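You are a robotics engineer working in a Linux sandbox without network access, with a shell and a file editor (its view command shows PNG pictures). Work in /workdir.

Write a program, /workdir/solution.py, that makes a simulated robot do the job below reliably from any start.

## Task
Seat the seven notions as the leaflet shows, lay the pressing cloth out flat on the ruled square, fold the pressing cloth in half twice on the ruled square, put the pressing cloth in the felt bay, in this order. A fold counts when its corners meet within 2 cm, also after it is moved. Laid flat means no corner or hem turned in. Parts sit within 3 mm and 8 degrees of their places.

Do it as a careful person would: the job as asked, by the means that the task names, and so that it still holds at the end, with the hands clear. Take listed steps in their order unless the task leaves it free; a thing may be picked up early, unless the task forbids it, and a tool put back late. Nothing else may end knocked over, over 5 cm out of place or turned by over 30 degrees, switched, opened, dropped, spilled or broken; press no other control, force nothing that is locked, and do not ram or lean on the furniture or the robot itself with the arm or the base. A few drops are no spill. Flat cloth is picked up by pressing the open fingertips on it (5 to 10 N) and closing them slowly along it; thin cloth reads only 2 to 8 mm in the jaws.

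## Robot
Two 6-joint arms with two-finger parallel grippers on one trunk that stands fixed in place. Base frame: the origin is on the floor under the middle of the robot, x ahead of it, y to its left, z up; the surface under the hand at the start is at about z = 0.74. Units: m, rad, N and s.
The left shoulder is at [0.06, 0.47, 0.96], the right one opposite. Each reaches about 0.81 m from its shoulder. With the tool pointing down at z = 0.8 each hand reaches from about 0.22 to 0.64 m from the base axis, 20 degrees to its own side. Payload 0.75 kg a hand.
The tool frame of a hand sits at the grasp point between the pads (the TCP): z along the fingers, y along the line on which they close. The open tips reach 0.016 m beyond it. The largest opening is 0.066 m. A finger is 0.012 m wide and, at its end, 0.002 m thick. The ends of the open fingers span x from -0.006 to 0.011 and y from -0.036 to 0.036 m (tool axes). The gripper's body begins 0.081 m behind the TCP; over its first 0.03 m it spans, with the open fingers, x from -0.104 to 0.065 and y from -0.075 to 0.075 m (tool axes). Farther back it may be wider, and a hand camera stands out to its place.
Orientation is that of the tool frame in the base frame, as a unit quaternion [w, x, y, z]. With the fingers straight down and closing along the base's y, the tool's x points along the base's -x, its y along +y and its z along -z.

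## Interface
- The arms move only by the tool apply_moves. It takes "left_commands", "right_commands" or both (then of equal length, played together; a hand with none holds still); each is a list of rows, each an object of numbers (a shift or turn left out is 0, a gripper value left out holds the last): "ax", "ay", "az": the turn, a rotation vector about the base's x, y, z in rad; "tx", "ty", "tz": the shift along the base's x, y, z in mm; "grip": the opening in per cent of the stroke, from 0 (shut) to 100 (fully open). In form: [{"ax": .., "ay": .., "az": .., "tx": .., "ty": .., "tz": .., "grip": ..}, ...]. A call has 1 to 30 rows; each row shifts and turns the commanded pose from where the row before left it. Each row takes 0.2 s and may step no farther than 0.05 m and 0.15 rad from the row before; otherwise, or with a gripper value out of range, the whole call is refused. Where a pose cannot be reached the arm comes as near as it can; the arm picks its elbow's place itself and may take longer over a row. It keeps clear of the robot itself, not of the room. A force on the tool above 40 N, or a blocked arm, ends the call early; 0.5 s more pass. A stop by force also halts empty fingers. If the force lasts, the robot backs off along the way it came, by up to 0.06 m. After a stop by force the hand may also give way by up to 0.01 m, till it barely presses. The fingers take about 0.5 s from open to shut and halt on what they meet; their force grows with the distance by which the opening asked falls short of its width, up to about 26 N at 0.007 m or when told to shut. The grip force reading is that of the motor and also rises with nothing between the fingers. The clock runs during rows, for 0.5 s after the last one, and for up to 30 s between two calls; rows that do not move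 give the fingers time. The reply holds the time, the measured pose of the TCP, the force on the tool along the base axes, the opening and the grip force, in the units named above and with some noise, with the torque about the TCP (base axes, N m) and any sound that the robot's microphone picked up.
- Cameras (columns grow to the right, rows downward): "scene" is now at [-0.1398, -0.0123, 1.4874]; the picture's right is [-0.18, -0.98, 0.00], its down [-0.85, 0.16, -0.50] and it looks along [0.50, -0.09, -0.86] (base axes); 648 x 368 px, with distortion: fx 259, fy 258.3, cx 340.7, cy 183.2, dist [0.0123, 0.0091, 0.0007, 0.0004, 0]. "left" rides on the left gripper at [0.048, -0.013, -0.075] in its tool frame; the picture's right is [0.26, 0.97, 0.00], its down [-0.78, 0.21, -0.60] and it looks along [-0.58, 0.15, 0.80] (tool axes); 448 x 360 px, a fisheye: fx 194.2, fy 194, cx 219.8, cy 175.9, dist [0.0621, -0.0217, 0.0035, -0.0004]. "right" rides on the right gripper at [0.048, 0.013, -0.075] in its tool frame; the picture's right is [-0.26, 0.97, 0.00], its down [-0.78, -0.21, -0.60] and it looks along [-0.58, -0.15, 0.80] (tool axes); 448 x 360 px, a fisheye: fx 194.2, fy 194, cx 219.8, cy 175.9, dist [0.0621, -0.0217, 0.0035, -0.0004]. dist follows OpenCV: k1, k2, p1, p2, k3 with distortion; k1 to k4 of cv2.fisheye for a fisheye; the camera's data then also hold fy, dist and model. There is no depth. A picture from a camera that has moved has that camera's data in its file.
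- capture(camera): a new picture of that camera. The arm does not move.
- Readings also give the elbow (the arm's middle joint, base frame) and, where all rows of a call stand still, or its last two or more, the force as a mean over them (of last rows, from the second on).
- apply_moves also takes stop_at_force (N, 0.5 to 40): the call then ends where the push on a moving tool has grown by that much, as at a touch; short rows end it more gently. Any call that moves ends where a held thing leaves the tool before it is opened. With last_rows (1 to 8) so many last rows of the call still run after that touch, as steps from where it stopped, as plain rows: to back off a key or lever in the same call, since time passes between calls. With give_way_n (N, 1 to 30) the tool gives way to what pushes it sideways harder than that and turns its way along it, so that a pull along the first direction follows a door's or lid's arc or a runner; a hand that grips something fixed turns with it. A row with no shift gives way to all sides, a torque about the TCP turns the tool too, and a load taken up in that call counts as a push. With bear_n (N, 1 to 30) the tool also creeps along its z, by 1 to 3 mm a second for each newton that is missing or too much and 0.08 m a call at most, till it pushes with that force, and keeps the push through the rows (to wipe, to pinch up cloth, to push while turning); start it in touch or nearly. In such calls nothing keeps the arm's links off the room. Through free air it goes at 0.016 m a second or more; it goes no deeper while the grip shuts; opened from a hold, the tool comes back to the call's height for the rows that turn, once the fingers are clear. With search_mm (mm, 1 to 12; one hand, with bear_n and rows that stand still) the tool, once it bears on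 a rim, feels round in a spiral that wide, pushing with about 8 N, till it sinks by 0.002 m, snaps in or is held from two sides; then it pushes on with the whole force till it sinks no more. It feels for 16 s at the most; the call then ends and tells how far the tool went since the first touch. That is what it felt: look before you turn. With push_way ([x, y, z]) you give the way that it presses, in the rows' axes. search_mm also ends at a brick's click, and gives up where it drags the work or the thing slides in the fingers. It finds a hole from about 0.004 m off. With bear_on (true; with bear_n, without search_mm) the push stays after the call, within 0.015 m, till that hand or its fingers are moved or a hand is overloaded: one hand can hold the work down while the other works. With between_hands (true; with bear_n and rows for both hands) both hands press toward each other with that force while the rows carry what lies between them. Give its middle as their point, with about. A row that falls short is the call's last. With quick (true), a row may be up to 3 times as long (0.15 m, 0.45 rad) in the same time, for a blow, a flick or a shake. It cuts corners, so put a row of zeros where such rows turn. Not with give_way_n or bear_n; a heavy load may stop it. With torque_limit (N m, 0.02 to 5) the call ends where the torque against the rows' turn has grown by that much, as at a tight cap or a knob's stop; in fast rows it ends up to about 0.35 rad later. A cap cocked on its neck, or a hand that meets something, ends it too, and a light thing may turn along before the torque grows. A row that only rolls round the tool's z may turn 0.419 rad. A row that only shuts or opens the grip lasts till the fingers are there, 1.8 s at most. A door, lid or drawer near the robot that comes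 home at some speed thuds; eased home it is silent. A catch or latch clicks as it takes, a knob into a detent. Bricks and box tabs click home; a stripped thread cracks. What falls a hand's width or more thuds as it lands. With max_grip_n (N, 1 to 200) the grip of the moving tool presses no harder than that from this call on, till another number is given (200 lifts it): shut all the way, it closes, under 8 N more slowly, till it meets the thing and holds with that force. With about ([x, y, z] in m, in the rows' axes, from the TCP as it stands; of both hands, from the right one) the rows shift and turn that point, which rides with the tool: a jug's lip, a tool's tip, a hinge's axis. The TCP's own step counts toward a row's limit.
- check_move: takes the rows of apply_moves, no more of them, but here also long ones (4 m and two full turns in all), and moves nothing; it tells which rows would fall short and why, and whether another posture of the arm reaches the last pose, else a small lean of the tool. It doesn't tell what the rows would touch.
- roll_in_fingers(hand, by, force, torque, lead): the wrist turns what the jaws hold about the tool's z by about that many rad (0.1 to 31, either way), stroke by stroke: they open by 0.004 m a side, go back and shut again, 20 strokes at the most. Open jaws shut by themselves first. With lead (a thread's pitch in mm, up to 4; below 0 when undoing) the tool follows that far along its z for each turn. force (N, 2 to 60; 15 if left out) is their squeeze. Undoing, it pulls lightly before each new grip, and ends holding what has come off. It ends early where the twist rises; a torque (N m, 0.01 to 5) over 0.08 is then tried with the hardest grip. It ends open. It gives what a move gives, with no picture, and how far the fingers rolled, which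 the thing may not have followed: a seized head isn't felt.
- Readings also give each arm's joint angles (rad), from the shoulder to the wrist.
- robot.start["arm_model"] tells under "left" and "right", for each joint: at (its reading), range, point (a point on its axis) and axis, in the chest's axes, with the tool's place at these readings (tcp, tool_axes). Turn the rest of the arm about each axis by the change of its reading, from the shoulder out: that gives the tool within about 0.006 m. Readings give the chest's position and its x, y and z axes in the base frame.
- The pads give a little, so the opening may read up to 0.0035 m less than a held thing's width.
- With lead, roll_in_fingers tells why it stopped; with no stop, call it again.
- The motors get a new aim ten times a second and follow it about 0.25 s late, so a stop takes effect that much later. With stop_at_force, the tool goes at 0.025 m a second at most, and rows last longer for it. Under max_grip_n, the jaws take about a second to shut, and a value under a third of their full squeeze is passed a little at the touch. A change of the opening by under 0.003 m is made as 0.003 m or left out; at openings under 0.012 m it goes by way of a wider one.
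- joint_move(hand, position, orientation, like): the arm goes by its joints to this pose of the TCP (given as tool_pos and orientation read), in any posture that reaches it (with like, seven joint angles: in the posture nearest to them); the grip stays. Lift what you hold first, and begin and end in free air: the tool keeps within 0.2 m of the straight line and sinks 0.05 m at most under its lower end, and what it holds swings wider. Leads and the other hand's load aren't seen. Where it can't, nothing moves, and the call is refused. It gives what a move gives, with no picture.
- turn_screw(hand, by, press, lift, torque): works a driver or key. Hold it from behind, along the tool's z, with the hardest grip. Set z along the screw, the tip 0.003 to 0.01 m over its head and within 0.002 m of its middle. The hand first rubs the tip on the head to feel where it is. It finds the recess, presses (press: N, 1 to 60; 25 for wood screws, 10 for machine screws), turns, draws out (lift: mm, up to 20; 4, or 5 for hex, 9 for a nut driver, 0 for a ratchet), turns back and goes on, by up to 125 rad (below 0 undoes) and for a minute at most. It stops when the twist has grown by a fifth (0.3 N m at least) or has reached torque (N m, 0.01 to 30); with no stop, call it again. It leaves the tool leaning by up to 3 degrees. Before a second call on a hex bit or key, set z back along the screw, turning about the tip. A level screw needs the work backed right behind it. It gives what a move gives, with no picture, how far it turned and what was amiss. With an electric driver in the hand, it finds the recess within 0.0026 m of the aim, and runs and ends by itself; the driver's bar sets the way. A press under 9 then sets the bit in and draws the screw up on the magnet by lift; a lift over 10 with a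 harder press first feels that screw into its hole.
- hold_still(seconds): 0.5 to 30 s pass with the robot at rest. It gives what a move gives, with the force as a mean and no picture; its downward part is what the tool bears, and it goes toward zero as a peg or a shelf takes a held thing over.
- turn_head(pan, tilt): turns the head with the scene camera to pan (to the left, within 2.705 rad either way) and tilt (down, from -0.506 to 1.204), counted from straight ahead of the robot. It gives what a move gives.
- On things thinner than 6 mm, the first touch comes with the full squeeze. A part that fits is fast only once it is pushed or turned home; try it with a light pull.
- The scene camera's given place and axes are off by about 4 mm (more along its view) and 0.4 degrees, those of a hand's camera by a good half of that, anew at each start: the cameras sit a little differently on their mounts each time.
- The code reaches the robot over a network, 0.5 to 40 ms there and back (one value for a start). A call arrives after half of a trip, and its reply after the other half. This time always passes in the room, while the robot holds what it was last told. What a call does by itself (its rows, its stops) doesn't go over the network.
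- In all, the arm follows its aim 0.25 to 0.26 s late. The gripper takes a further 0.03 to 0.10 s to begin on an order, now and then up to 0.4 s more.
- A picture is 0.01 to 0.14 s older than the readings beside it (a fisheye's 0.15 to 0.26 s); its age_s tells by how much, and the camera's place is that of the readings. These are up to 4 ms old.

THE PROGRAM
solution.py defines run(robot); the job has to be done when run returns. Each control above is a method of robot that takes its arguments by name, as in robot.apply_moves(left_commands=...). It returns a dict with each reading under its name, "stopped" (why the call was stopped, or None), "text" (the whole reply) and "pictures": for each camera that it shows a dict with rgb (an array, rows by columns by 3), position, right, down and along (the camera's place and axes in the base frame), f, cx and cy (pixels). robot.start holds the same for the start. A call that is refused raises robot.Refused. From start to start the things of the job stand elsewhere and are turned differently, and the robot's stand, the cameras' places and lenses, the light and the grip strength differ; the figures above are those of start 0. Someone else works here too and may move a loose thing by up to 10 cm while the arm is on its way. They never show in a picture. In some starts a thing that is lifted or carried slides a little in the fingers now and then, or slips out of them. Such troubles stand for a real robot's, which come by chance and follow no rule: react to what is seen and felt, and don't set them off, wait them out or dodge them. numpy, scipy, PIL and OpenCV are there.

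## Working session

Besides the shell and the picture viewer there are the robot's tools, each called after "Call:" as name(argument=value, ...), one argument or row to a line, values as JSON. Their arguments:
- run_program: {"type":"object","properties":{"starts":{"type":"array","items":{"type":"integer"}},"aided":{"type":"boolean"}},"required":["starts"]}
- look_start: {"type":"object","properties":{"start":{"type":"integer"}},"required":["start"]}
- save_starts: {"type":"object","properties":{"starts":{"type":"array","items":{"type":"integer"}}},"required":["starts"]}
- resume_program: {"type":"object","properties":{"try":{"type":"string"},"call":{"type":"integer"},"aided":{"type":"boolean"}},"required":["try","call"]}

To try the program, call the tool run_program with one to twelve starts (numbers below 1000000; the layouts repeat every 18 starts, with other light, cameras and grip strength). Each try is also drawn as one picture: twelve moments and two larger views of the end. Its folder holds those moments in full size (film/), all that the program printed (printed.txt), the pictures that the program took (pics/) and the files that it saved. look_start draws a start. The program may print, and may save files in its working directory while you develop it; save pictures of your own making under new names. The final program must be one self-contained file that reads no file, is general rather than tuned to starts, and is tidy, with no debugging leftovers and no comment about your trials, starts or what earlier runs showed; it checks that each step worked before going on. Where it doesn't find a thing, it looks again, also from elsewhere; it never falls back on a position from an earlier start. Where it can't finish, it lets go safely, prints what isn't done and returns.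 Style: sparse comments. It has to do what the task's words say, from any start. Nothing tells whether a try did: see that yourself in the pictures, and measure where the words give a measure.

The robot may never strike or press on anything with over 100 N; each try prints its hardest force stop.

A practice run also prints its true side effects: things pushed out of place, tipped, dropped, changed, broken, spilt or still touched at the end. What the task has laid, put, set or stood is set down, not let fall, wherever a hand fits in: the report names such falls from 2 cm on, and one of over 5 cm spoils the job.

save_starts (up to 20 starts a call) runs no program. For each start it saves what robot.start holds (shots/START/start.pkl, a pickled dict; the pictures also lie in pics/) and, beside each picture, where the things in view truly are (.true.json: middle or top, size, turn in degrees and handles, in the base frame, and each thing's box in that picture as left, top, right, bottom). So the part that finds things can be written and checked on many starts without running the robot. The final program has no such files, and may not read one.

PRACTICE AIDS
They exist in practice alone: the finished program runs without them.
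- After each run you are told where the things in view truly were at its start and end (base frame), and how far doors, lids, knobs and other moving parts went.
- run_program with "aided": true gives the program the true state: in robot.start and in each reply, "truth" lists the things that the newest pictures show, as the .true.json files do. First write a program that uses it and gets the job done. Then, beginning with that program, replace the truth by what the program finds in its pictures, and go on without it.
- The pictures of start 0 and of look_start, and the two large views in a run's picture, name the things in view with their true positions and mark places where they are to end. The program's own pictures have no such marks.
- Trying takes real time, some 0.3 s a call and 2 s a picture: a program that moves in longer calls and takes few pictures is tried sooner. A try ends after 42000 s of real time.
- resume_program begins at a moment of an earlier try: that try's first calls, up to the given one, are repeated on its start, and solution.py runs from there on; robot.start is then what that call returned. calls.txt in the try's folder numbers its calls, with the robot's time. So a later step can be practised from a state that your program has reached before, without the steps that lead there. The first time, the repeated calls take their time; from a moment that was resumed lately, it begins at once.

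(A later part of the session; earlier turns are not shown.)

View /workdir/view/a.png

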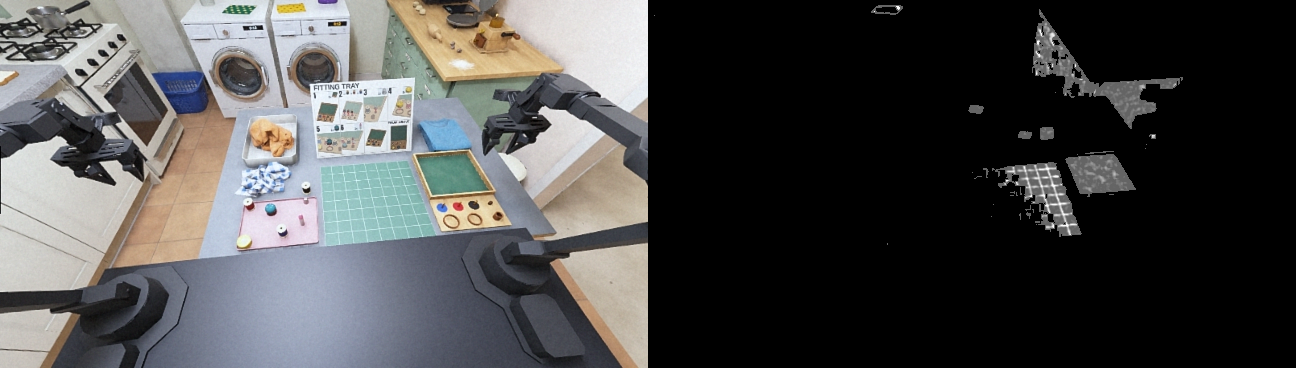

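Call:
save_starts(
  starts=[69,100,101,102,103,104,105,106,107,108,109,110,111,112,113,114,115,116,117,118],
)

```text
shots/69: start.pkl, pics/000_scene.true.json, pics/000_right.true.json, pics/000_left.true.json
shots/100: start.pkl, pics/000_scene.true.json, pics/000_right.true.json, pics/000_left.true.json
shots/101: start.pkl, pics/000_scene.true.json, pics/000_right.true.json, pics/000_left.true.json
shots/102: start.pkl, pics/000_scene.true.json, pics/000_right.true.json, pics/000_left.true.json
shots/103: start.pkl, pics/000_scene.true.json, pics/000_right.true.json, pics/000_left.true.json
shots/104: start.pkl, pics/000_scene.true.json, pics/000_right.true.json, pics/000_left.true.json
shots/105: start.pkl, pics/000_scene.true.json, pics/000_right.true.json, pics/000_left.true.json
shots/106: start.pkl, pics/000_scene.true.json, pics/000_right.true.json, pics/000_left.true.json
shots/107: start.pkl, pics/000_scene.true.json, pics/000_right.true.json, pics/000_left.true.json
shots/108: start.pkl, pics/000_scene.true.json, pics/000_right.true.json, pics/000_left.true.json
shots/109: start.pkl, pics/000_scene.true.json, pics/000_right.true.json, pics/000_left.true.json
shots/110: start.pkl, pics/000_scene.true.json, pics/000_right.true.json, pics/000_left.true.json
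shots/111: start.pkl, pics/000_scene.true.json, pics/000_right.true.json, pics/000_left.true.json
shots/112: start.pkl, pics/000_scene.true.json, pics/000_right.true.json, pics/000_left.true.json
shots/113: start.pkl, pics/000_scene.true.json, pics/000_right.true.json, pics/000_left.true.json
shots/114: start.pkl, pics/000_scene.true.json, pics/000_right.true.json, pics/000_left.true.json
shots/115: start.pkl, pics/000_scene.true.json, pics/000_right.true.json, pics/000_left.true.json
shots/116: start.pkl, pics/000_scene.true.json, pics/000_right.true.json, pics/000_left.true.json
shots/117: start.pkl, pics/000_scene.true.json, pics/000_right.true.json, pics/000_left.true.json
shots/118: start.pkl, pics/000_scene.true.json, pics/000_right.true.json, pics/000_left.true.json
```

Call:
save_starts(
  starts=[119,120,121,122,123,124,125,126,127,128,129,130,131,132,133,134,135,136,137,138],
)

```text
shots/119: start.pkl, pics/000_scene.true.json, pics/000_right.true.json, pics/000_left.true.json
shots/120: start.pkl, pics/000_scene.true.json, pics/000_right.true.json, pics/000_left.true.json
shots/121: start.pkl, pics/000_scene.true.json, pics/000_right.true.json, pics/000_left.true.json
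shots/122: start.pkl, pics/000_scene.true.json, pics/000_right.true.json, pics/000_left.true.json
shots/123: start.pkl, pics/000_scene.true.json, pics/000_right.true.json, pics/000_left.true.json
shots/124: start.pkl, pics/000_scene.true.json, pics/000_right.true.json, pics/000_left.true.json
shots/125: start.pkl, pics/000_scene.true.json, pics/000_right.true.json, pics/000_left.true.json
shots/126: start.pkl, pics/000_scene.true.json, pics/000_right.true.json, pics/000_left.true.json
shots/127: start.pkl, pics/000_scene.true.json, pics/000_right.true.json, pics/000_left.true.json
shots/128: start.pkl, pics/000_scene.true.json, pics/000_right.true.json, pics/000_left.true.json
shots/129: start.pkl, pics/000_scene.true.json, pics/000_right.true.json, pics/000_left.true.json
shots/130: start.pkl, pics/000_scene.true.json, pics/000_right.true.json, pics/000_left.true.json
shots/131: start.pkl, pics/000_scene.true.json, pics/000_right.true.json, pics/000_left.true.json
shots/132: start.pkl, pics/000_scene.true.json, pics/000_right.true.json, pics/000_left.true.json
shots/133: start.pkl, pics/000_scene.true.json, pics/000_right.true.json, pics/000_left.true.json
shots/134: start.pkl, pics/000_scene.true.json, pics/000_right.true.json, pics/000_left.true.json
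shots/135: start.pkl, pics/000_scene.true.json, pics/000_right.true.json, pics/000_left.true.json
shots/136: start.pkl, pics/000_scene.true.json, pics/000_right.true.json, pics/000_left.true.json
shots/137: start.pkl, pics/000_scene.true.json, pics/000_right.true.json, pics/000_left.true.json
shots/138: start.pkl, pics/000_scene.true.json, pics/000_right.true.json, pics/000_left.true.json
```

```bash
cd /workdir && python3 - <<'E'
p='src/c_mat.py'; s=open(p).read()
s=s.replace("((g > 1.02 * r) & (g > 1.02 * b) & (2 * g > 1.1 * (r + b)) & (g > 60) & (r > 0.55 * g))","((g > 0.97 * r) & (g > 0.92 * b) & (2 * g > 1.08 * (r + b)) & (g > 60) & (np.minimum(r, b) > 0.55 * g))")
open(p,'w').write(s)
E
cat > t_mat.py <<'E'
from dev import *
import os
rows=[]
for s in sorted(map(int,os.listdir('shots'))):
    st=shot(s); T=truth(s); M=np.array(T['ruled square']['top']); v=View(st['pictures']['scene'])
    P=M+lattice(*np.outer(MAT,(np.arange(-4,4)+0.5)/8),[0]); c=sample(v.rgb,v.project(P)); c=c[c[:,1]>90]; k=np.median(c,0)
    m=find_mat(v); e=None if m is None else round(1e3*length(m.p-M))
    rows.append(np.r_[k[1],k[0]/k[1],k[2]/k[1],np.percentile(2*c[:,1]/(c[:,0]+c[:,2]),10)])
    ok=None
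    if m is not None:
        fit=fit_on_mat(v,m,v.pose.p,[0.005,0.005,0.008]+[0.007]*3,[3,2,2]); w=View(st['pictures']['scene'],white_balance(fit.view,m)).placed(fit.view.pose)
        ch=find_checks(w,m); ok=None if ch is None or 'pressing cloth' not in T else round(1e3*length((ch.mean(0)-T['pressing cloth']['centre'])[:2]))
        cm=ClothMap(w,m); rows[-1]=np.r_[rows[-1],(cm.cover[cm.on_mat&cm.seen]>0.5).mean(),np.isfinite(fit.miss).sum()]
    if e is None or e>15 or ok is None or ok>50: print(s,e,ok,end='; ')
print(np.percentile([r for r in rows if len(r)==6],[0,5,50,95,100],0).round(2))
E
python3 t_mat.py
```

```text
14 4 55; 101 4 66; 110 9 70; 119 10 65; 121 19 26; 123 10 57; 128 17 33; [[164.8    0.73   0.81   1.09   0.   286.  ]
 [171.01   0.76   0.84   1.12   0.   392.7 ]
 [184.95   0.81   0.88   1.14   0.   423.5 ]
 [221.46   0.85   0.94   1.18   0.02 439.45]
 [224.81   0.89   0.98   1.2    0.12 445.  ]]
```

```bash
cd /workdir && sed -i 's/np.isfinite(fit.miss).sum() > 120 else None/np.isfinite(fit.miss).sum() > 220 else None/' src/c_mat.py; for s in 65 71 61; do echo "-- $s"; ./lg.sh 198 $s "choose_pair" 60 150 | grep -v "square_up False\|take_two\|diags" | awk '/ f1/{exit} {print}'; done; python3 - <<'E'
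from dev import *
for s in 65,71,61:
    V=[v for v in views(f'198_start{s}') if not v.fisheye]; print(s,[(i,v.call) for i,v in enumerate(V)][3:13])
E
```

```text
-- 65
67 choose_pair ([([-98,153],(0,0),0.26),([84,118],(0,1),0.18)],([-0.03, 0. , 0. ])) [0.0,0.0]
73 shift_corner None [0.0,0.0]
76 choose_pair ([([-97,152],(0,0),0.24),([39,123],(0,1),0.21)],([-0.03, 0. , 0. ])) [0.0,0.0]
84 shift_corner None [0.0,0.0]
87 choose_pair ([([-96,152],(0,0),0.3),([-7,126],(0,1),0.85)],([-0.03, 0. , 0. ])) [0.0,0.0]
92 shift_corner None [0.0,0.0]
 [call 110 stop] stopped in row 7 (right hand): the held thing left the tool; the commanded pose is now the measured one []
110 pinch right [-54. 95. 3.] yaw 119 lean 34 drift [ 1. -1. 12.] w 0.0003 False
 116 t 206.4 hang
 [[-77,155,1],[-137,-97,1],[63,-128,1],[-12,129,1]] top 35 [70]
119 choose_pair ([([-80,159],(0,0),0.42),([-8,133],(0,1),0.65)],([-0.03, 0. , 0. ])) [0.0,66.0]
126 shift_corner None [0.0,66.0]
129 choose_pair ([([-109,152],(0,0),0.31),([-163,-141],(1,1),0.68)],([0.,0.,0.])) [0.0,66.0]
140 pinch left [-103. 130. 0.] yaw -81 lean 0 drift [ 0. 3. 14.] w 0.0017 True
150 pinch right [-144. -124. 0.] yaw 30 lean 0 drift [-1. 2. 18.] w 0.0017 True
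155 lay_out True [1.7,1.7]
 169 t 315.9 flat
 [[-182,128,5],[-138,-135,1],[-5,-209,1],[62,73,2]] top 30 []
 area 0.691 0.68 81 [([-173,109],-13),([-233,-231],0),([14,-269],0),([64,71],0)]
-- 71
56 choose_pair ([([-29,146],(0,0),0.31),([113,65],(0,1),0.35)],([0.,0.,0.])) [0.0,0.0]
68 pinch right [79. 54. 1.] yaw 83 lean 8 drift [-0. -2. 15.] w 0.0017 True
81 pinch left [-15. 133. 0.] yaw -92 lean 0 drift [ 4. 2. 20.] w 0.0015 True
86 lay_out True [1.5,1.7]
108 square_up True [0.0,0.0]
114 close_look ([-139,155],58,3910) [65.9,0.0]
124 draw_out None [0.0,0.0]
 127 t 244.8 flat
 [[153,139,6],[-75,45,1],[-120,-158,1],[157,-157,1]] top 18 []
 area 0.815 1.0 63 [([-139,121],0),([-121,-156],3),([157,-150],-2),([154,138],0)]
135 shift_cloth None [0.0,0.0]
138 choose_pair ([([136,136],(0,0),0.24),([136,-154],(0,1),0.38)],([-0.03, 0. , 0. ])) [0.0,0.0]
144 shift_corner None [0.0,0.0]
147 choose_pair ([([107,147],(0,0),0.57),([136,-153],(0,1),0.35)],([0.,0.,0.])) [0.0,0.0]
159 pinch left [ 92. 123. 2.] yaw -111 lean 15 drift [ 2. 1. 21.] w 0.0017 True
171 pinch right [ 119. -117. 1.] yaw 8 lean 8 drift [ 3. 3. 22.] w 0.0017 True
176 lay_out True [1.7,1.7]
195 square_up True [0.0,0.0]
201 close_look ([-140,150],42,2722) [65.9,0.0]
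213 draw_out None [0.0,0.0]
219 close_look ([-135,142],17,379) [65.9,0.0]
232 sweep_out None [12.5,0.0]
238 close_look ([-144,151],11,157) [65.9,0.0]
 238 t 466.3 flat
 [[142,153,6],[-142,143,16],[-141,-140,1],[156,-138,1]] top 16 []
 area 0.95 1.0 8 [([-146,151],11),([-140,-140],0),([157,-141],5),([140,152],0)]
252 take True [1.7,1.7]
258 first_fold True [30.4,30.6]
-- 61
53 choose_pair ([([-38,187],(0,0),0.54),([121,122],(0,1),0.24)],([0.,0.,0.])) [0.0,0.0]
65 pinch right [ 89. 108. 3.] yaw 90 lean 27 drift [-3. -5. 8.] w 0.0022 True
79 pinch left [ -4. 173. 0.] yaw -92 lean 0 drift [ 1. 2. 15.] w 0.0016 True
84 lay_out True [1.6,2.2]
105 square_up True [0.0,0.0]
111 close_look ([-124,138],15,266) [65.9,0.0]
125 sweep_out None [13.0,0.0]
131 close_look ([-138,153],22,413) [65.8,0.0]
144 sweep_out None [12.8,0.0]
150 close_look ([-146,156],13,191) [65.6,0.0]
162 sweep_out None [12.5,0.0]
168 close_look ([-147,155],13,180) [65.9,0.0]
172 close_look ([161,-132],11,220) [65.9,65.9]
185 sweep_out None [0.0,13.1]
191 close_look ([-148,154],13,177) [65.9,13.1]
 191 t 364.4 flat
 [[141,161,11],[-145,146,14],[-134,-137,1],[159,-129,2]] top 14 []
 area 0.934 1.0 9 [([-149,153],13),([-129,-134],-2),([159,-132],5),([138,155],-6)]
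205 take True [1.8,1.9]
211 first_fold True [30.2,30.4]
65 [(3, 48), (4, 58), (5, 67), (6, 76), (7, 87), (8, 95), (9, 119), (10, 129), (11, 169)]
71 [(3, 47), (4, 56), (5, 99), (6, 111), (7, 127), (8, 129), (9, 138), (10, 147), (11, 188), (12, 198)]
61 [(3, 44), (4, 53), (5, 97), (6, 108), (7, 128), (8, 147), (9, 165), (10, 188), (11, 214), (12, 225)]
```

```bash
cd /workdir && python3 st2.py 198_start65:5+6+7+11,198_start71:5+6+7+11+12+13+14+15 4 380; python3 - <<'E'
from dev import *
last=None
for v in views('198_start61'):
    p=v.truth['pink notions tray']['centre']
    if p!=last: print(v.call,v.tag,p)
    last=p
E
```

```text
4 scene calibrate_scene<begin [0.325, 0.265, 0.746]
268 scene landing<g [0.306, 0.288, 0.746]
```

View /workdir/view/a.png

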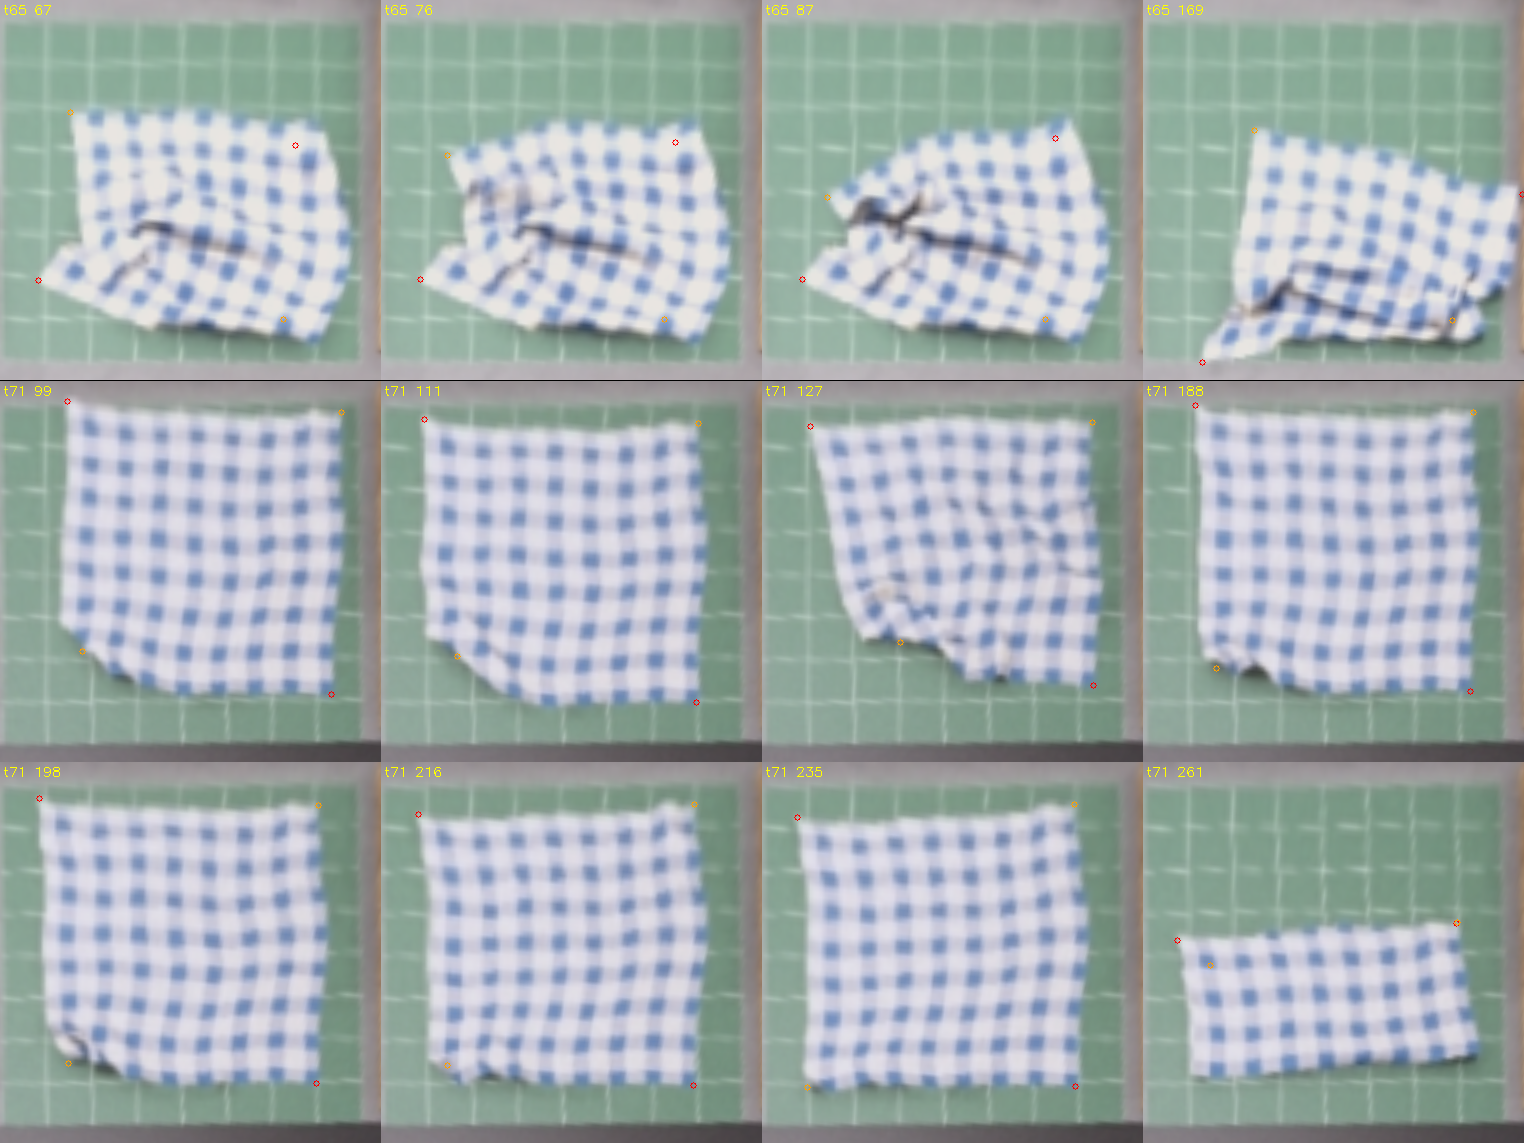

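```bash
cd /workdir && python3 - <<'E'
from dev import *
ims=[]
for r in '198_start66','194_start59','198_start68','198_start57':
    V=views(r); k=[i for i,v in enumerate(V) if 'held page' in v.tag][-1]
    ims.append(label(zoom(V[k],V[k].spot,0.05,250)[0],r))
    W=V[k+1:]; W=[v for v in W if not v.fisheye][:2]+[v for v in W if v.fisheye][-2:]+W[-1:]
    for v in W:
        C=np.array(v.truth['pressing cloth']['own_corners'])+v.mat.p-v.truth['ruled square']['top']
        ims.append(label(zoom(v,C[2],0.06,250)[0]*0.9,f'{v.call} {((C[:,2]-C[:,2].min())*1e3).round().astype(int)}'))
show('a',montage(ims,6,1.0))
E
for s in 66 68 67 58 59; do ./lg.sh 198 $s "landing" 30 150 | grep -A1 " f2$\| q$\|stowed" | grep "top" | tr -d '\n'; echo; done
```

```text
 [[156,-44,5],[148,-41,1],[150,-35,23],[149,-47,6]] top 23 [22] [[157,-45,3],[149,-42,1],[152,-40,22],[153,-50,4]] top 22 [21] [[72,123,3],[70,114,1],[68,117,22],[77,120,4]] top 22 [21] [[74,133,4],[71,125,1],[74,121,21],[79,127,4]] top 21 [20] [[152,-243,15],[148,-252,9],[146,-261,28],[152,-257,13]] top 28 [23]
 [[147,-12,1],[144,-9,1],[153,7,2],[157,-3,2]] top 30 [19] [[151,-16,1],[147,-12,1],[164,-8,1],[161,-10,1]] top 20 [17] [[75,117,1],[71,111,1],[66,128,2],[69,126,1]] top 19 [17] [[163,-276,9],[155,-264,9],[167,-275,11],[162,-266,10]] top 29 [16]
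 [[156,-25,4],[152,-26,1],[-143,-20,1],[-142,-23,1]] top 16 [3,5] [[144,-19,1],[141,-18,1],[148,-3,1],[135,-18,7]] top 24 [20] [[151,-21,2],[146,-20,1],[158,-16,7],[137,-20,8]] top 20 [21] [[106,62,1],[102,58,1],[102,73,2],[94,56,4]] top 26 [18] [[86,105,1],[85,100,1],[75,112,2],[81,94,4]] top 25 [19] [[87,106,1],[86,101,1],[79,109,3],[82,94,4]] top 20 [15] [[150,-256,9],[148,-260,9],[143,-256,12],[141,-269,12]] top 27 [16]
 [[127,-26,1],[123,-21,1],[122,-15,13],[122,-20,5]] top 25 [17] [[130,-29,1],[124,-24,1],[122,-26,13],[123,-23,5]] top 19 [14] [[20,125,1],[16,119,1],[18,119,5],[16,119,4]] top 19 [7] [[155,-243,9],[150,-251,9],[150,-253,15],[146,-252,13]] top 25 [13]
 [[159,-38,1],[153,-33,1],[153,-33,6],[160,-37,4]] top 22 [9] [[162,-42,1],[155,-37,1],[161,-44,3],[165,-45,2]] top 17 [12] [[90,103,1],[85,96,1],[90,102,5],[94,106,2]] top 17 [13] [[164,-260,9],[159,-269,9],[166,-277,12],[165,-268,12]] top 25 [17]
```

View /workdir/view/a.png

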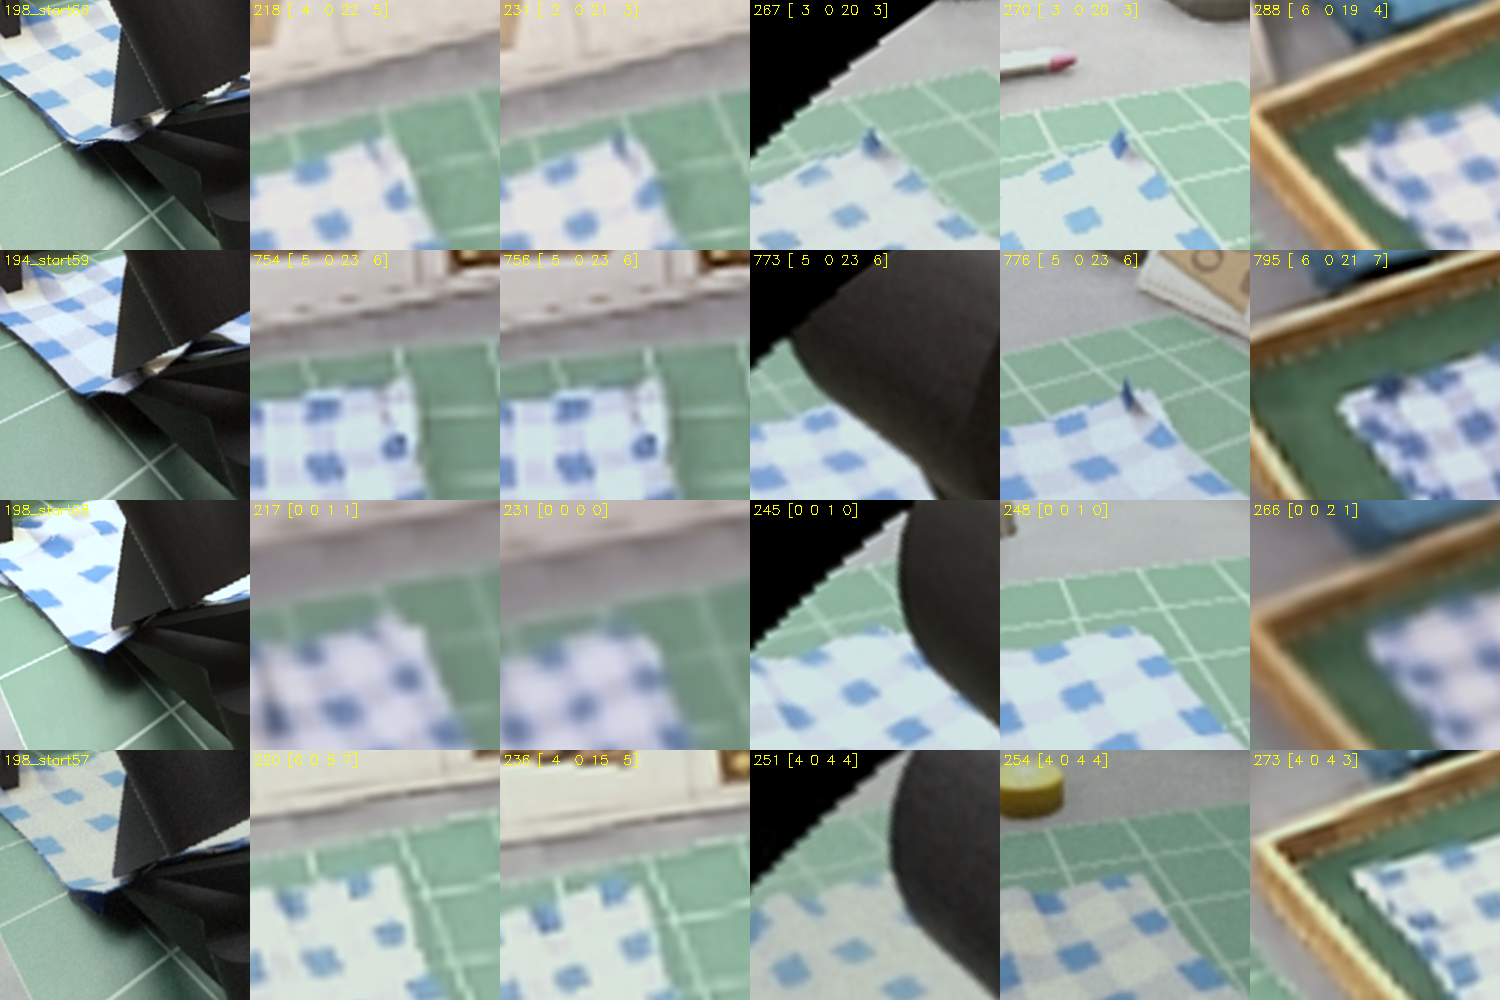

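```bash
cd /workdir && python3 - <<'E'
p='src/g_cloth.py'; s=open(p).read()
s=s.replace("""    shifts = sorted((shift for shift in lattice(*[np.arange(-3, 4) * 0.03] * 2, [0]) if shift[0] >= -room), key=length)
""","""    shifts = [shift for shift in lattice(*[np.arange(-3, 4) * 0.03] * 2, [0]) if shift[0] >= -room]
""").replace("        for shift in shifts:\n","        for shift in sorted(shifts, key=lambda shift: length(shift) + abs(shift @ unit(a.p - b.p))):\n")
open(p,'w').write(s)
E
(cat e70.py; cat <<'E'
def chain(robot):
    rig,L,R=resume(robot); cloth=survey(rig)
    def at(arm, p, z=0.004):
        R = tool_axes(0.0, [0.15, -0.55 * arm.side])
        return Pose(at_height(p, TABLE + z) - R @ [0, 0, TIP], R)
    def tell(tag):
        keep('mid '+tag,rig.look(R)); print(SPY.n,tag,mm(tip_of(R)),corners_mm().tolist())
    closed, loose = (corner.p for corner in cloth.sheet()[::2]); print(mm(loose))
    way, done = unit(loose - closed), True
    starts = {L: at(L, closed + 0.03 * way), R: at(R, loose - 0.06 * way)}
    hover(rig, starts, 0.0); tell('hover')
    for arm, load in zip(rig.arms, (7.0, 2.0)):
        done = done and press(rig, {arm: starts[arm]}, {arm: 0.0}, load)
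    rig.play({R: [at(R, loose - d * way) for d in np.arange(0.056, 0.034, -0.004)]}, loads=2.0); tell('a')
    rig.play({R: [at(R, loose - d * way, 0.007) for d in np.arange(0.034, 0.004, -0.003)]}); tell('b')
    rig.play({R: [at(R, loose - 0.004 * way)]*4}, loads=np.array([1,3,4,4])); tell('c')
    lift(rig, R,by=0.03); tell('d')
E
) > e88.py; ./p.sh e88.py 198_start66 'Q={}'
```

```text
(no output)
```

Call:
resume_program(
  try="198_start66",
  call=218,
  aided=true,
)

```text
start 66: the program ran to its end; ended at 431 s after 27 calls; force stops 0; side effects: visit cloth is still touched; picture: runs/201_start66/film.png
truly, at the start (base frame, m): blue cotton reel middle [0.375, 0.069, 0.764], turned -90.0 degrees; red cotton reel middle [0.365, 0.268, 0.764], turned -70.0 degrees; black cotton reel middle [0.375, 0.197, 0.764], turned -90.0 degrees; tailors thimble middle [0.325, 0.063, 0.755], turned -112.0 degrees; round tape measure middle [0.258, 0.258, 0.755], turned -13.0 degrees; little pincushion middle [0.294, 0.141, 0.763], turned 36.0 degrees; chalk pen middle [0.43, 0.063, 0.772], turned 117.0 degrees; pressing cloth middle [0.52, 0.241, 0.756], its own corners [[0.473, 0.346, 0.741], [0.46, 0.2, 0.74], [0.578, 0.187, 0.741], [0.589, 0.336, 0.741]], 30% lying open; ruled square top [0.4, -0.18, 0.74], turned -90.0 degrees; felt bay top [0.475, -0.515, 0.748], turned -90.0 degrees; pink notions tray middle [0.325, 0.165, 0.746], turned -90.0 degrees; patched orange t-shirt middle [0.756, 0.221, 0.778], its own corners (two of the hem, then the upper outer ends) [[0.786, 0.198, 0.745], [0.728, 0.209, 0.745], [0.661, 0.188, 0.745], [0.806, 0.264, 0.745]], the middle of its top edge [0.721, 0.225, 0.804], 17% lying open; mending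 basket middle [0.745, 0.215, 0.767], turned -90.0 degrees; leaflet middle [0.705, -0.216, 0.873], turned -88.0 degrees
truly, at the end (base frame, m): blue cotton reel middle [0.375, 0.069, 0.764], turned -90.0 degrees; red cotton reel middle [0.365, 0.268, 0.764], turned -70.0 degrees; black cotton reel middle [0.375, 0.197, 0.764], turned -90.0 degrees; tailors thimble middle [0.325, 0.063, 0.755], turned -112.0 degrees; round tape measure middle [0.258, 0.258, 0.755], turned -14.0 degrees; little pincushion middle [0.294, 0.141, 0.763], turned 36.0 degrees; chalk pen middle [0.452, 0.061, 0.748], turned 89.0 degrees; pressing cloth middle [0.479, -0.158, 0.743], its own corners [[0.558, -0.225, 0.743], [0.549, -0.221, 0.741], [0.556, -0.225, 0.753], [0.555, -0.231, 0.745]], 27% lying open; ruled square top [0.4, -0.18, 0.74], turned -90.0 degrees; felt bay top [0.475, -0.515, 0.748], turned -90.0 degrees; leaflet middle [0.705, -0.216, 0.873], turned -88.0 degrees; pink notions tray middle [0.325, 0.165, 0.746], turned -90.0 degrees; wooden fitting tray middle [0.41, -0.515, 0.758], turned -90.0 degrees; folded blue t-shirt middle [0.715, -0.566, 0.75], turned -91.0 degrees; folded blue t-shirt middle [0.705, -0.57, 0.771], turned -89.0 degrees; mending basket middle [0.745, 0.215, 0.767], turned -90.0 degrees
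state at 401.7 401.7
[152, -39, 1]
6 hover [99, -2, 72] [[156, -44, 5], [148, -41, 1], [150, -35, 23], [149, -47, 6]]
18 a [122, -10, 3] [[159, -47, 3], [150, -43, 1], [156, -43, 22], [155, -52, 4]]
21 b [147, -39, 5] [[157, -46, 1], [149, -42, 0], [160, -50, 2], [155, -52, 1]]
24 c [150, -38, 4] [[160, -45, 0], [151, -41, 0], [163, -48, 4], [158, -50, 1]]
27 d [148, -39, 27] [[158, -45, 3], [149, -41, 1], [156, -45, 13], [155, -51, 5]]
```

```bash
cd /workdir && cat > zk.py <<'E'
from dev import *
ims=[]
for r in sys.argv[1].split(','):
    for v in views(r):
        if re.search(sys.argv[2],v.tag):
            C=np.array(v.truth['pressing cloth']['own_corners'])+v.mat.p-v.truth['ruled square']['top']
            ims.append(label(zoom(v,C[int(sys.argv[3])],float(sys.argv[4]),280)[0]*0.85,f'{r[:3]} {v.call} {v.tag[:12]}'))
show('a',montage(ims,min(len(ims),5),1.0))
E
python3 zk.py 199_start66 mid 2 0.05
```

```text
Traceback (most recent call last):
  File "/workdir/zk.py", line 4, in <module>
    for v in views(r):
             ~~~~~^^^
  File "/workdir/dev.py", line 23, in views
    L,S=pickle.load(open((glob.glob(f'/workdir/runs/{run}/log.pkl')+glob.glob(f'/workdir/runs/{run}*/log.pkl'))[0],'rb')); out=[]
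                         ~~~~~~~~~~~~~~~~~~~~~~~~~~~~~~~~~~~~~~~~~~~~~~~~~~~~~~~~~~~~~~~~~~~~~~~~~~~~~~~~~~~~~~^^^
IndexError: list index out of range
```

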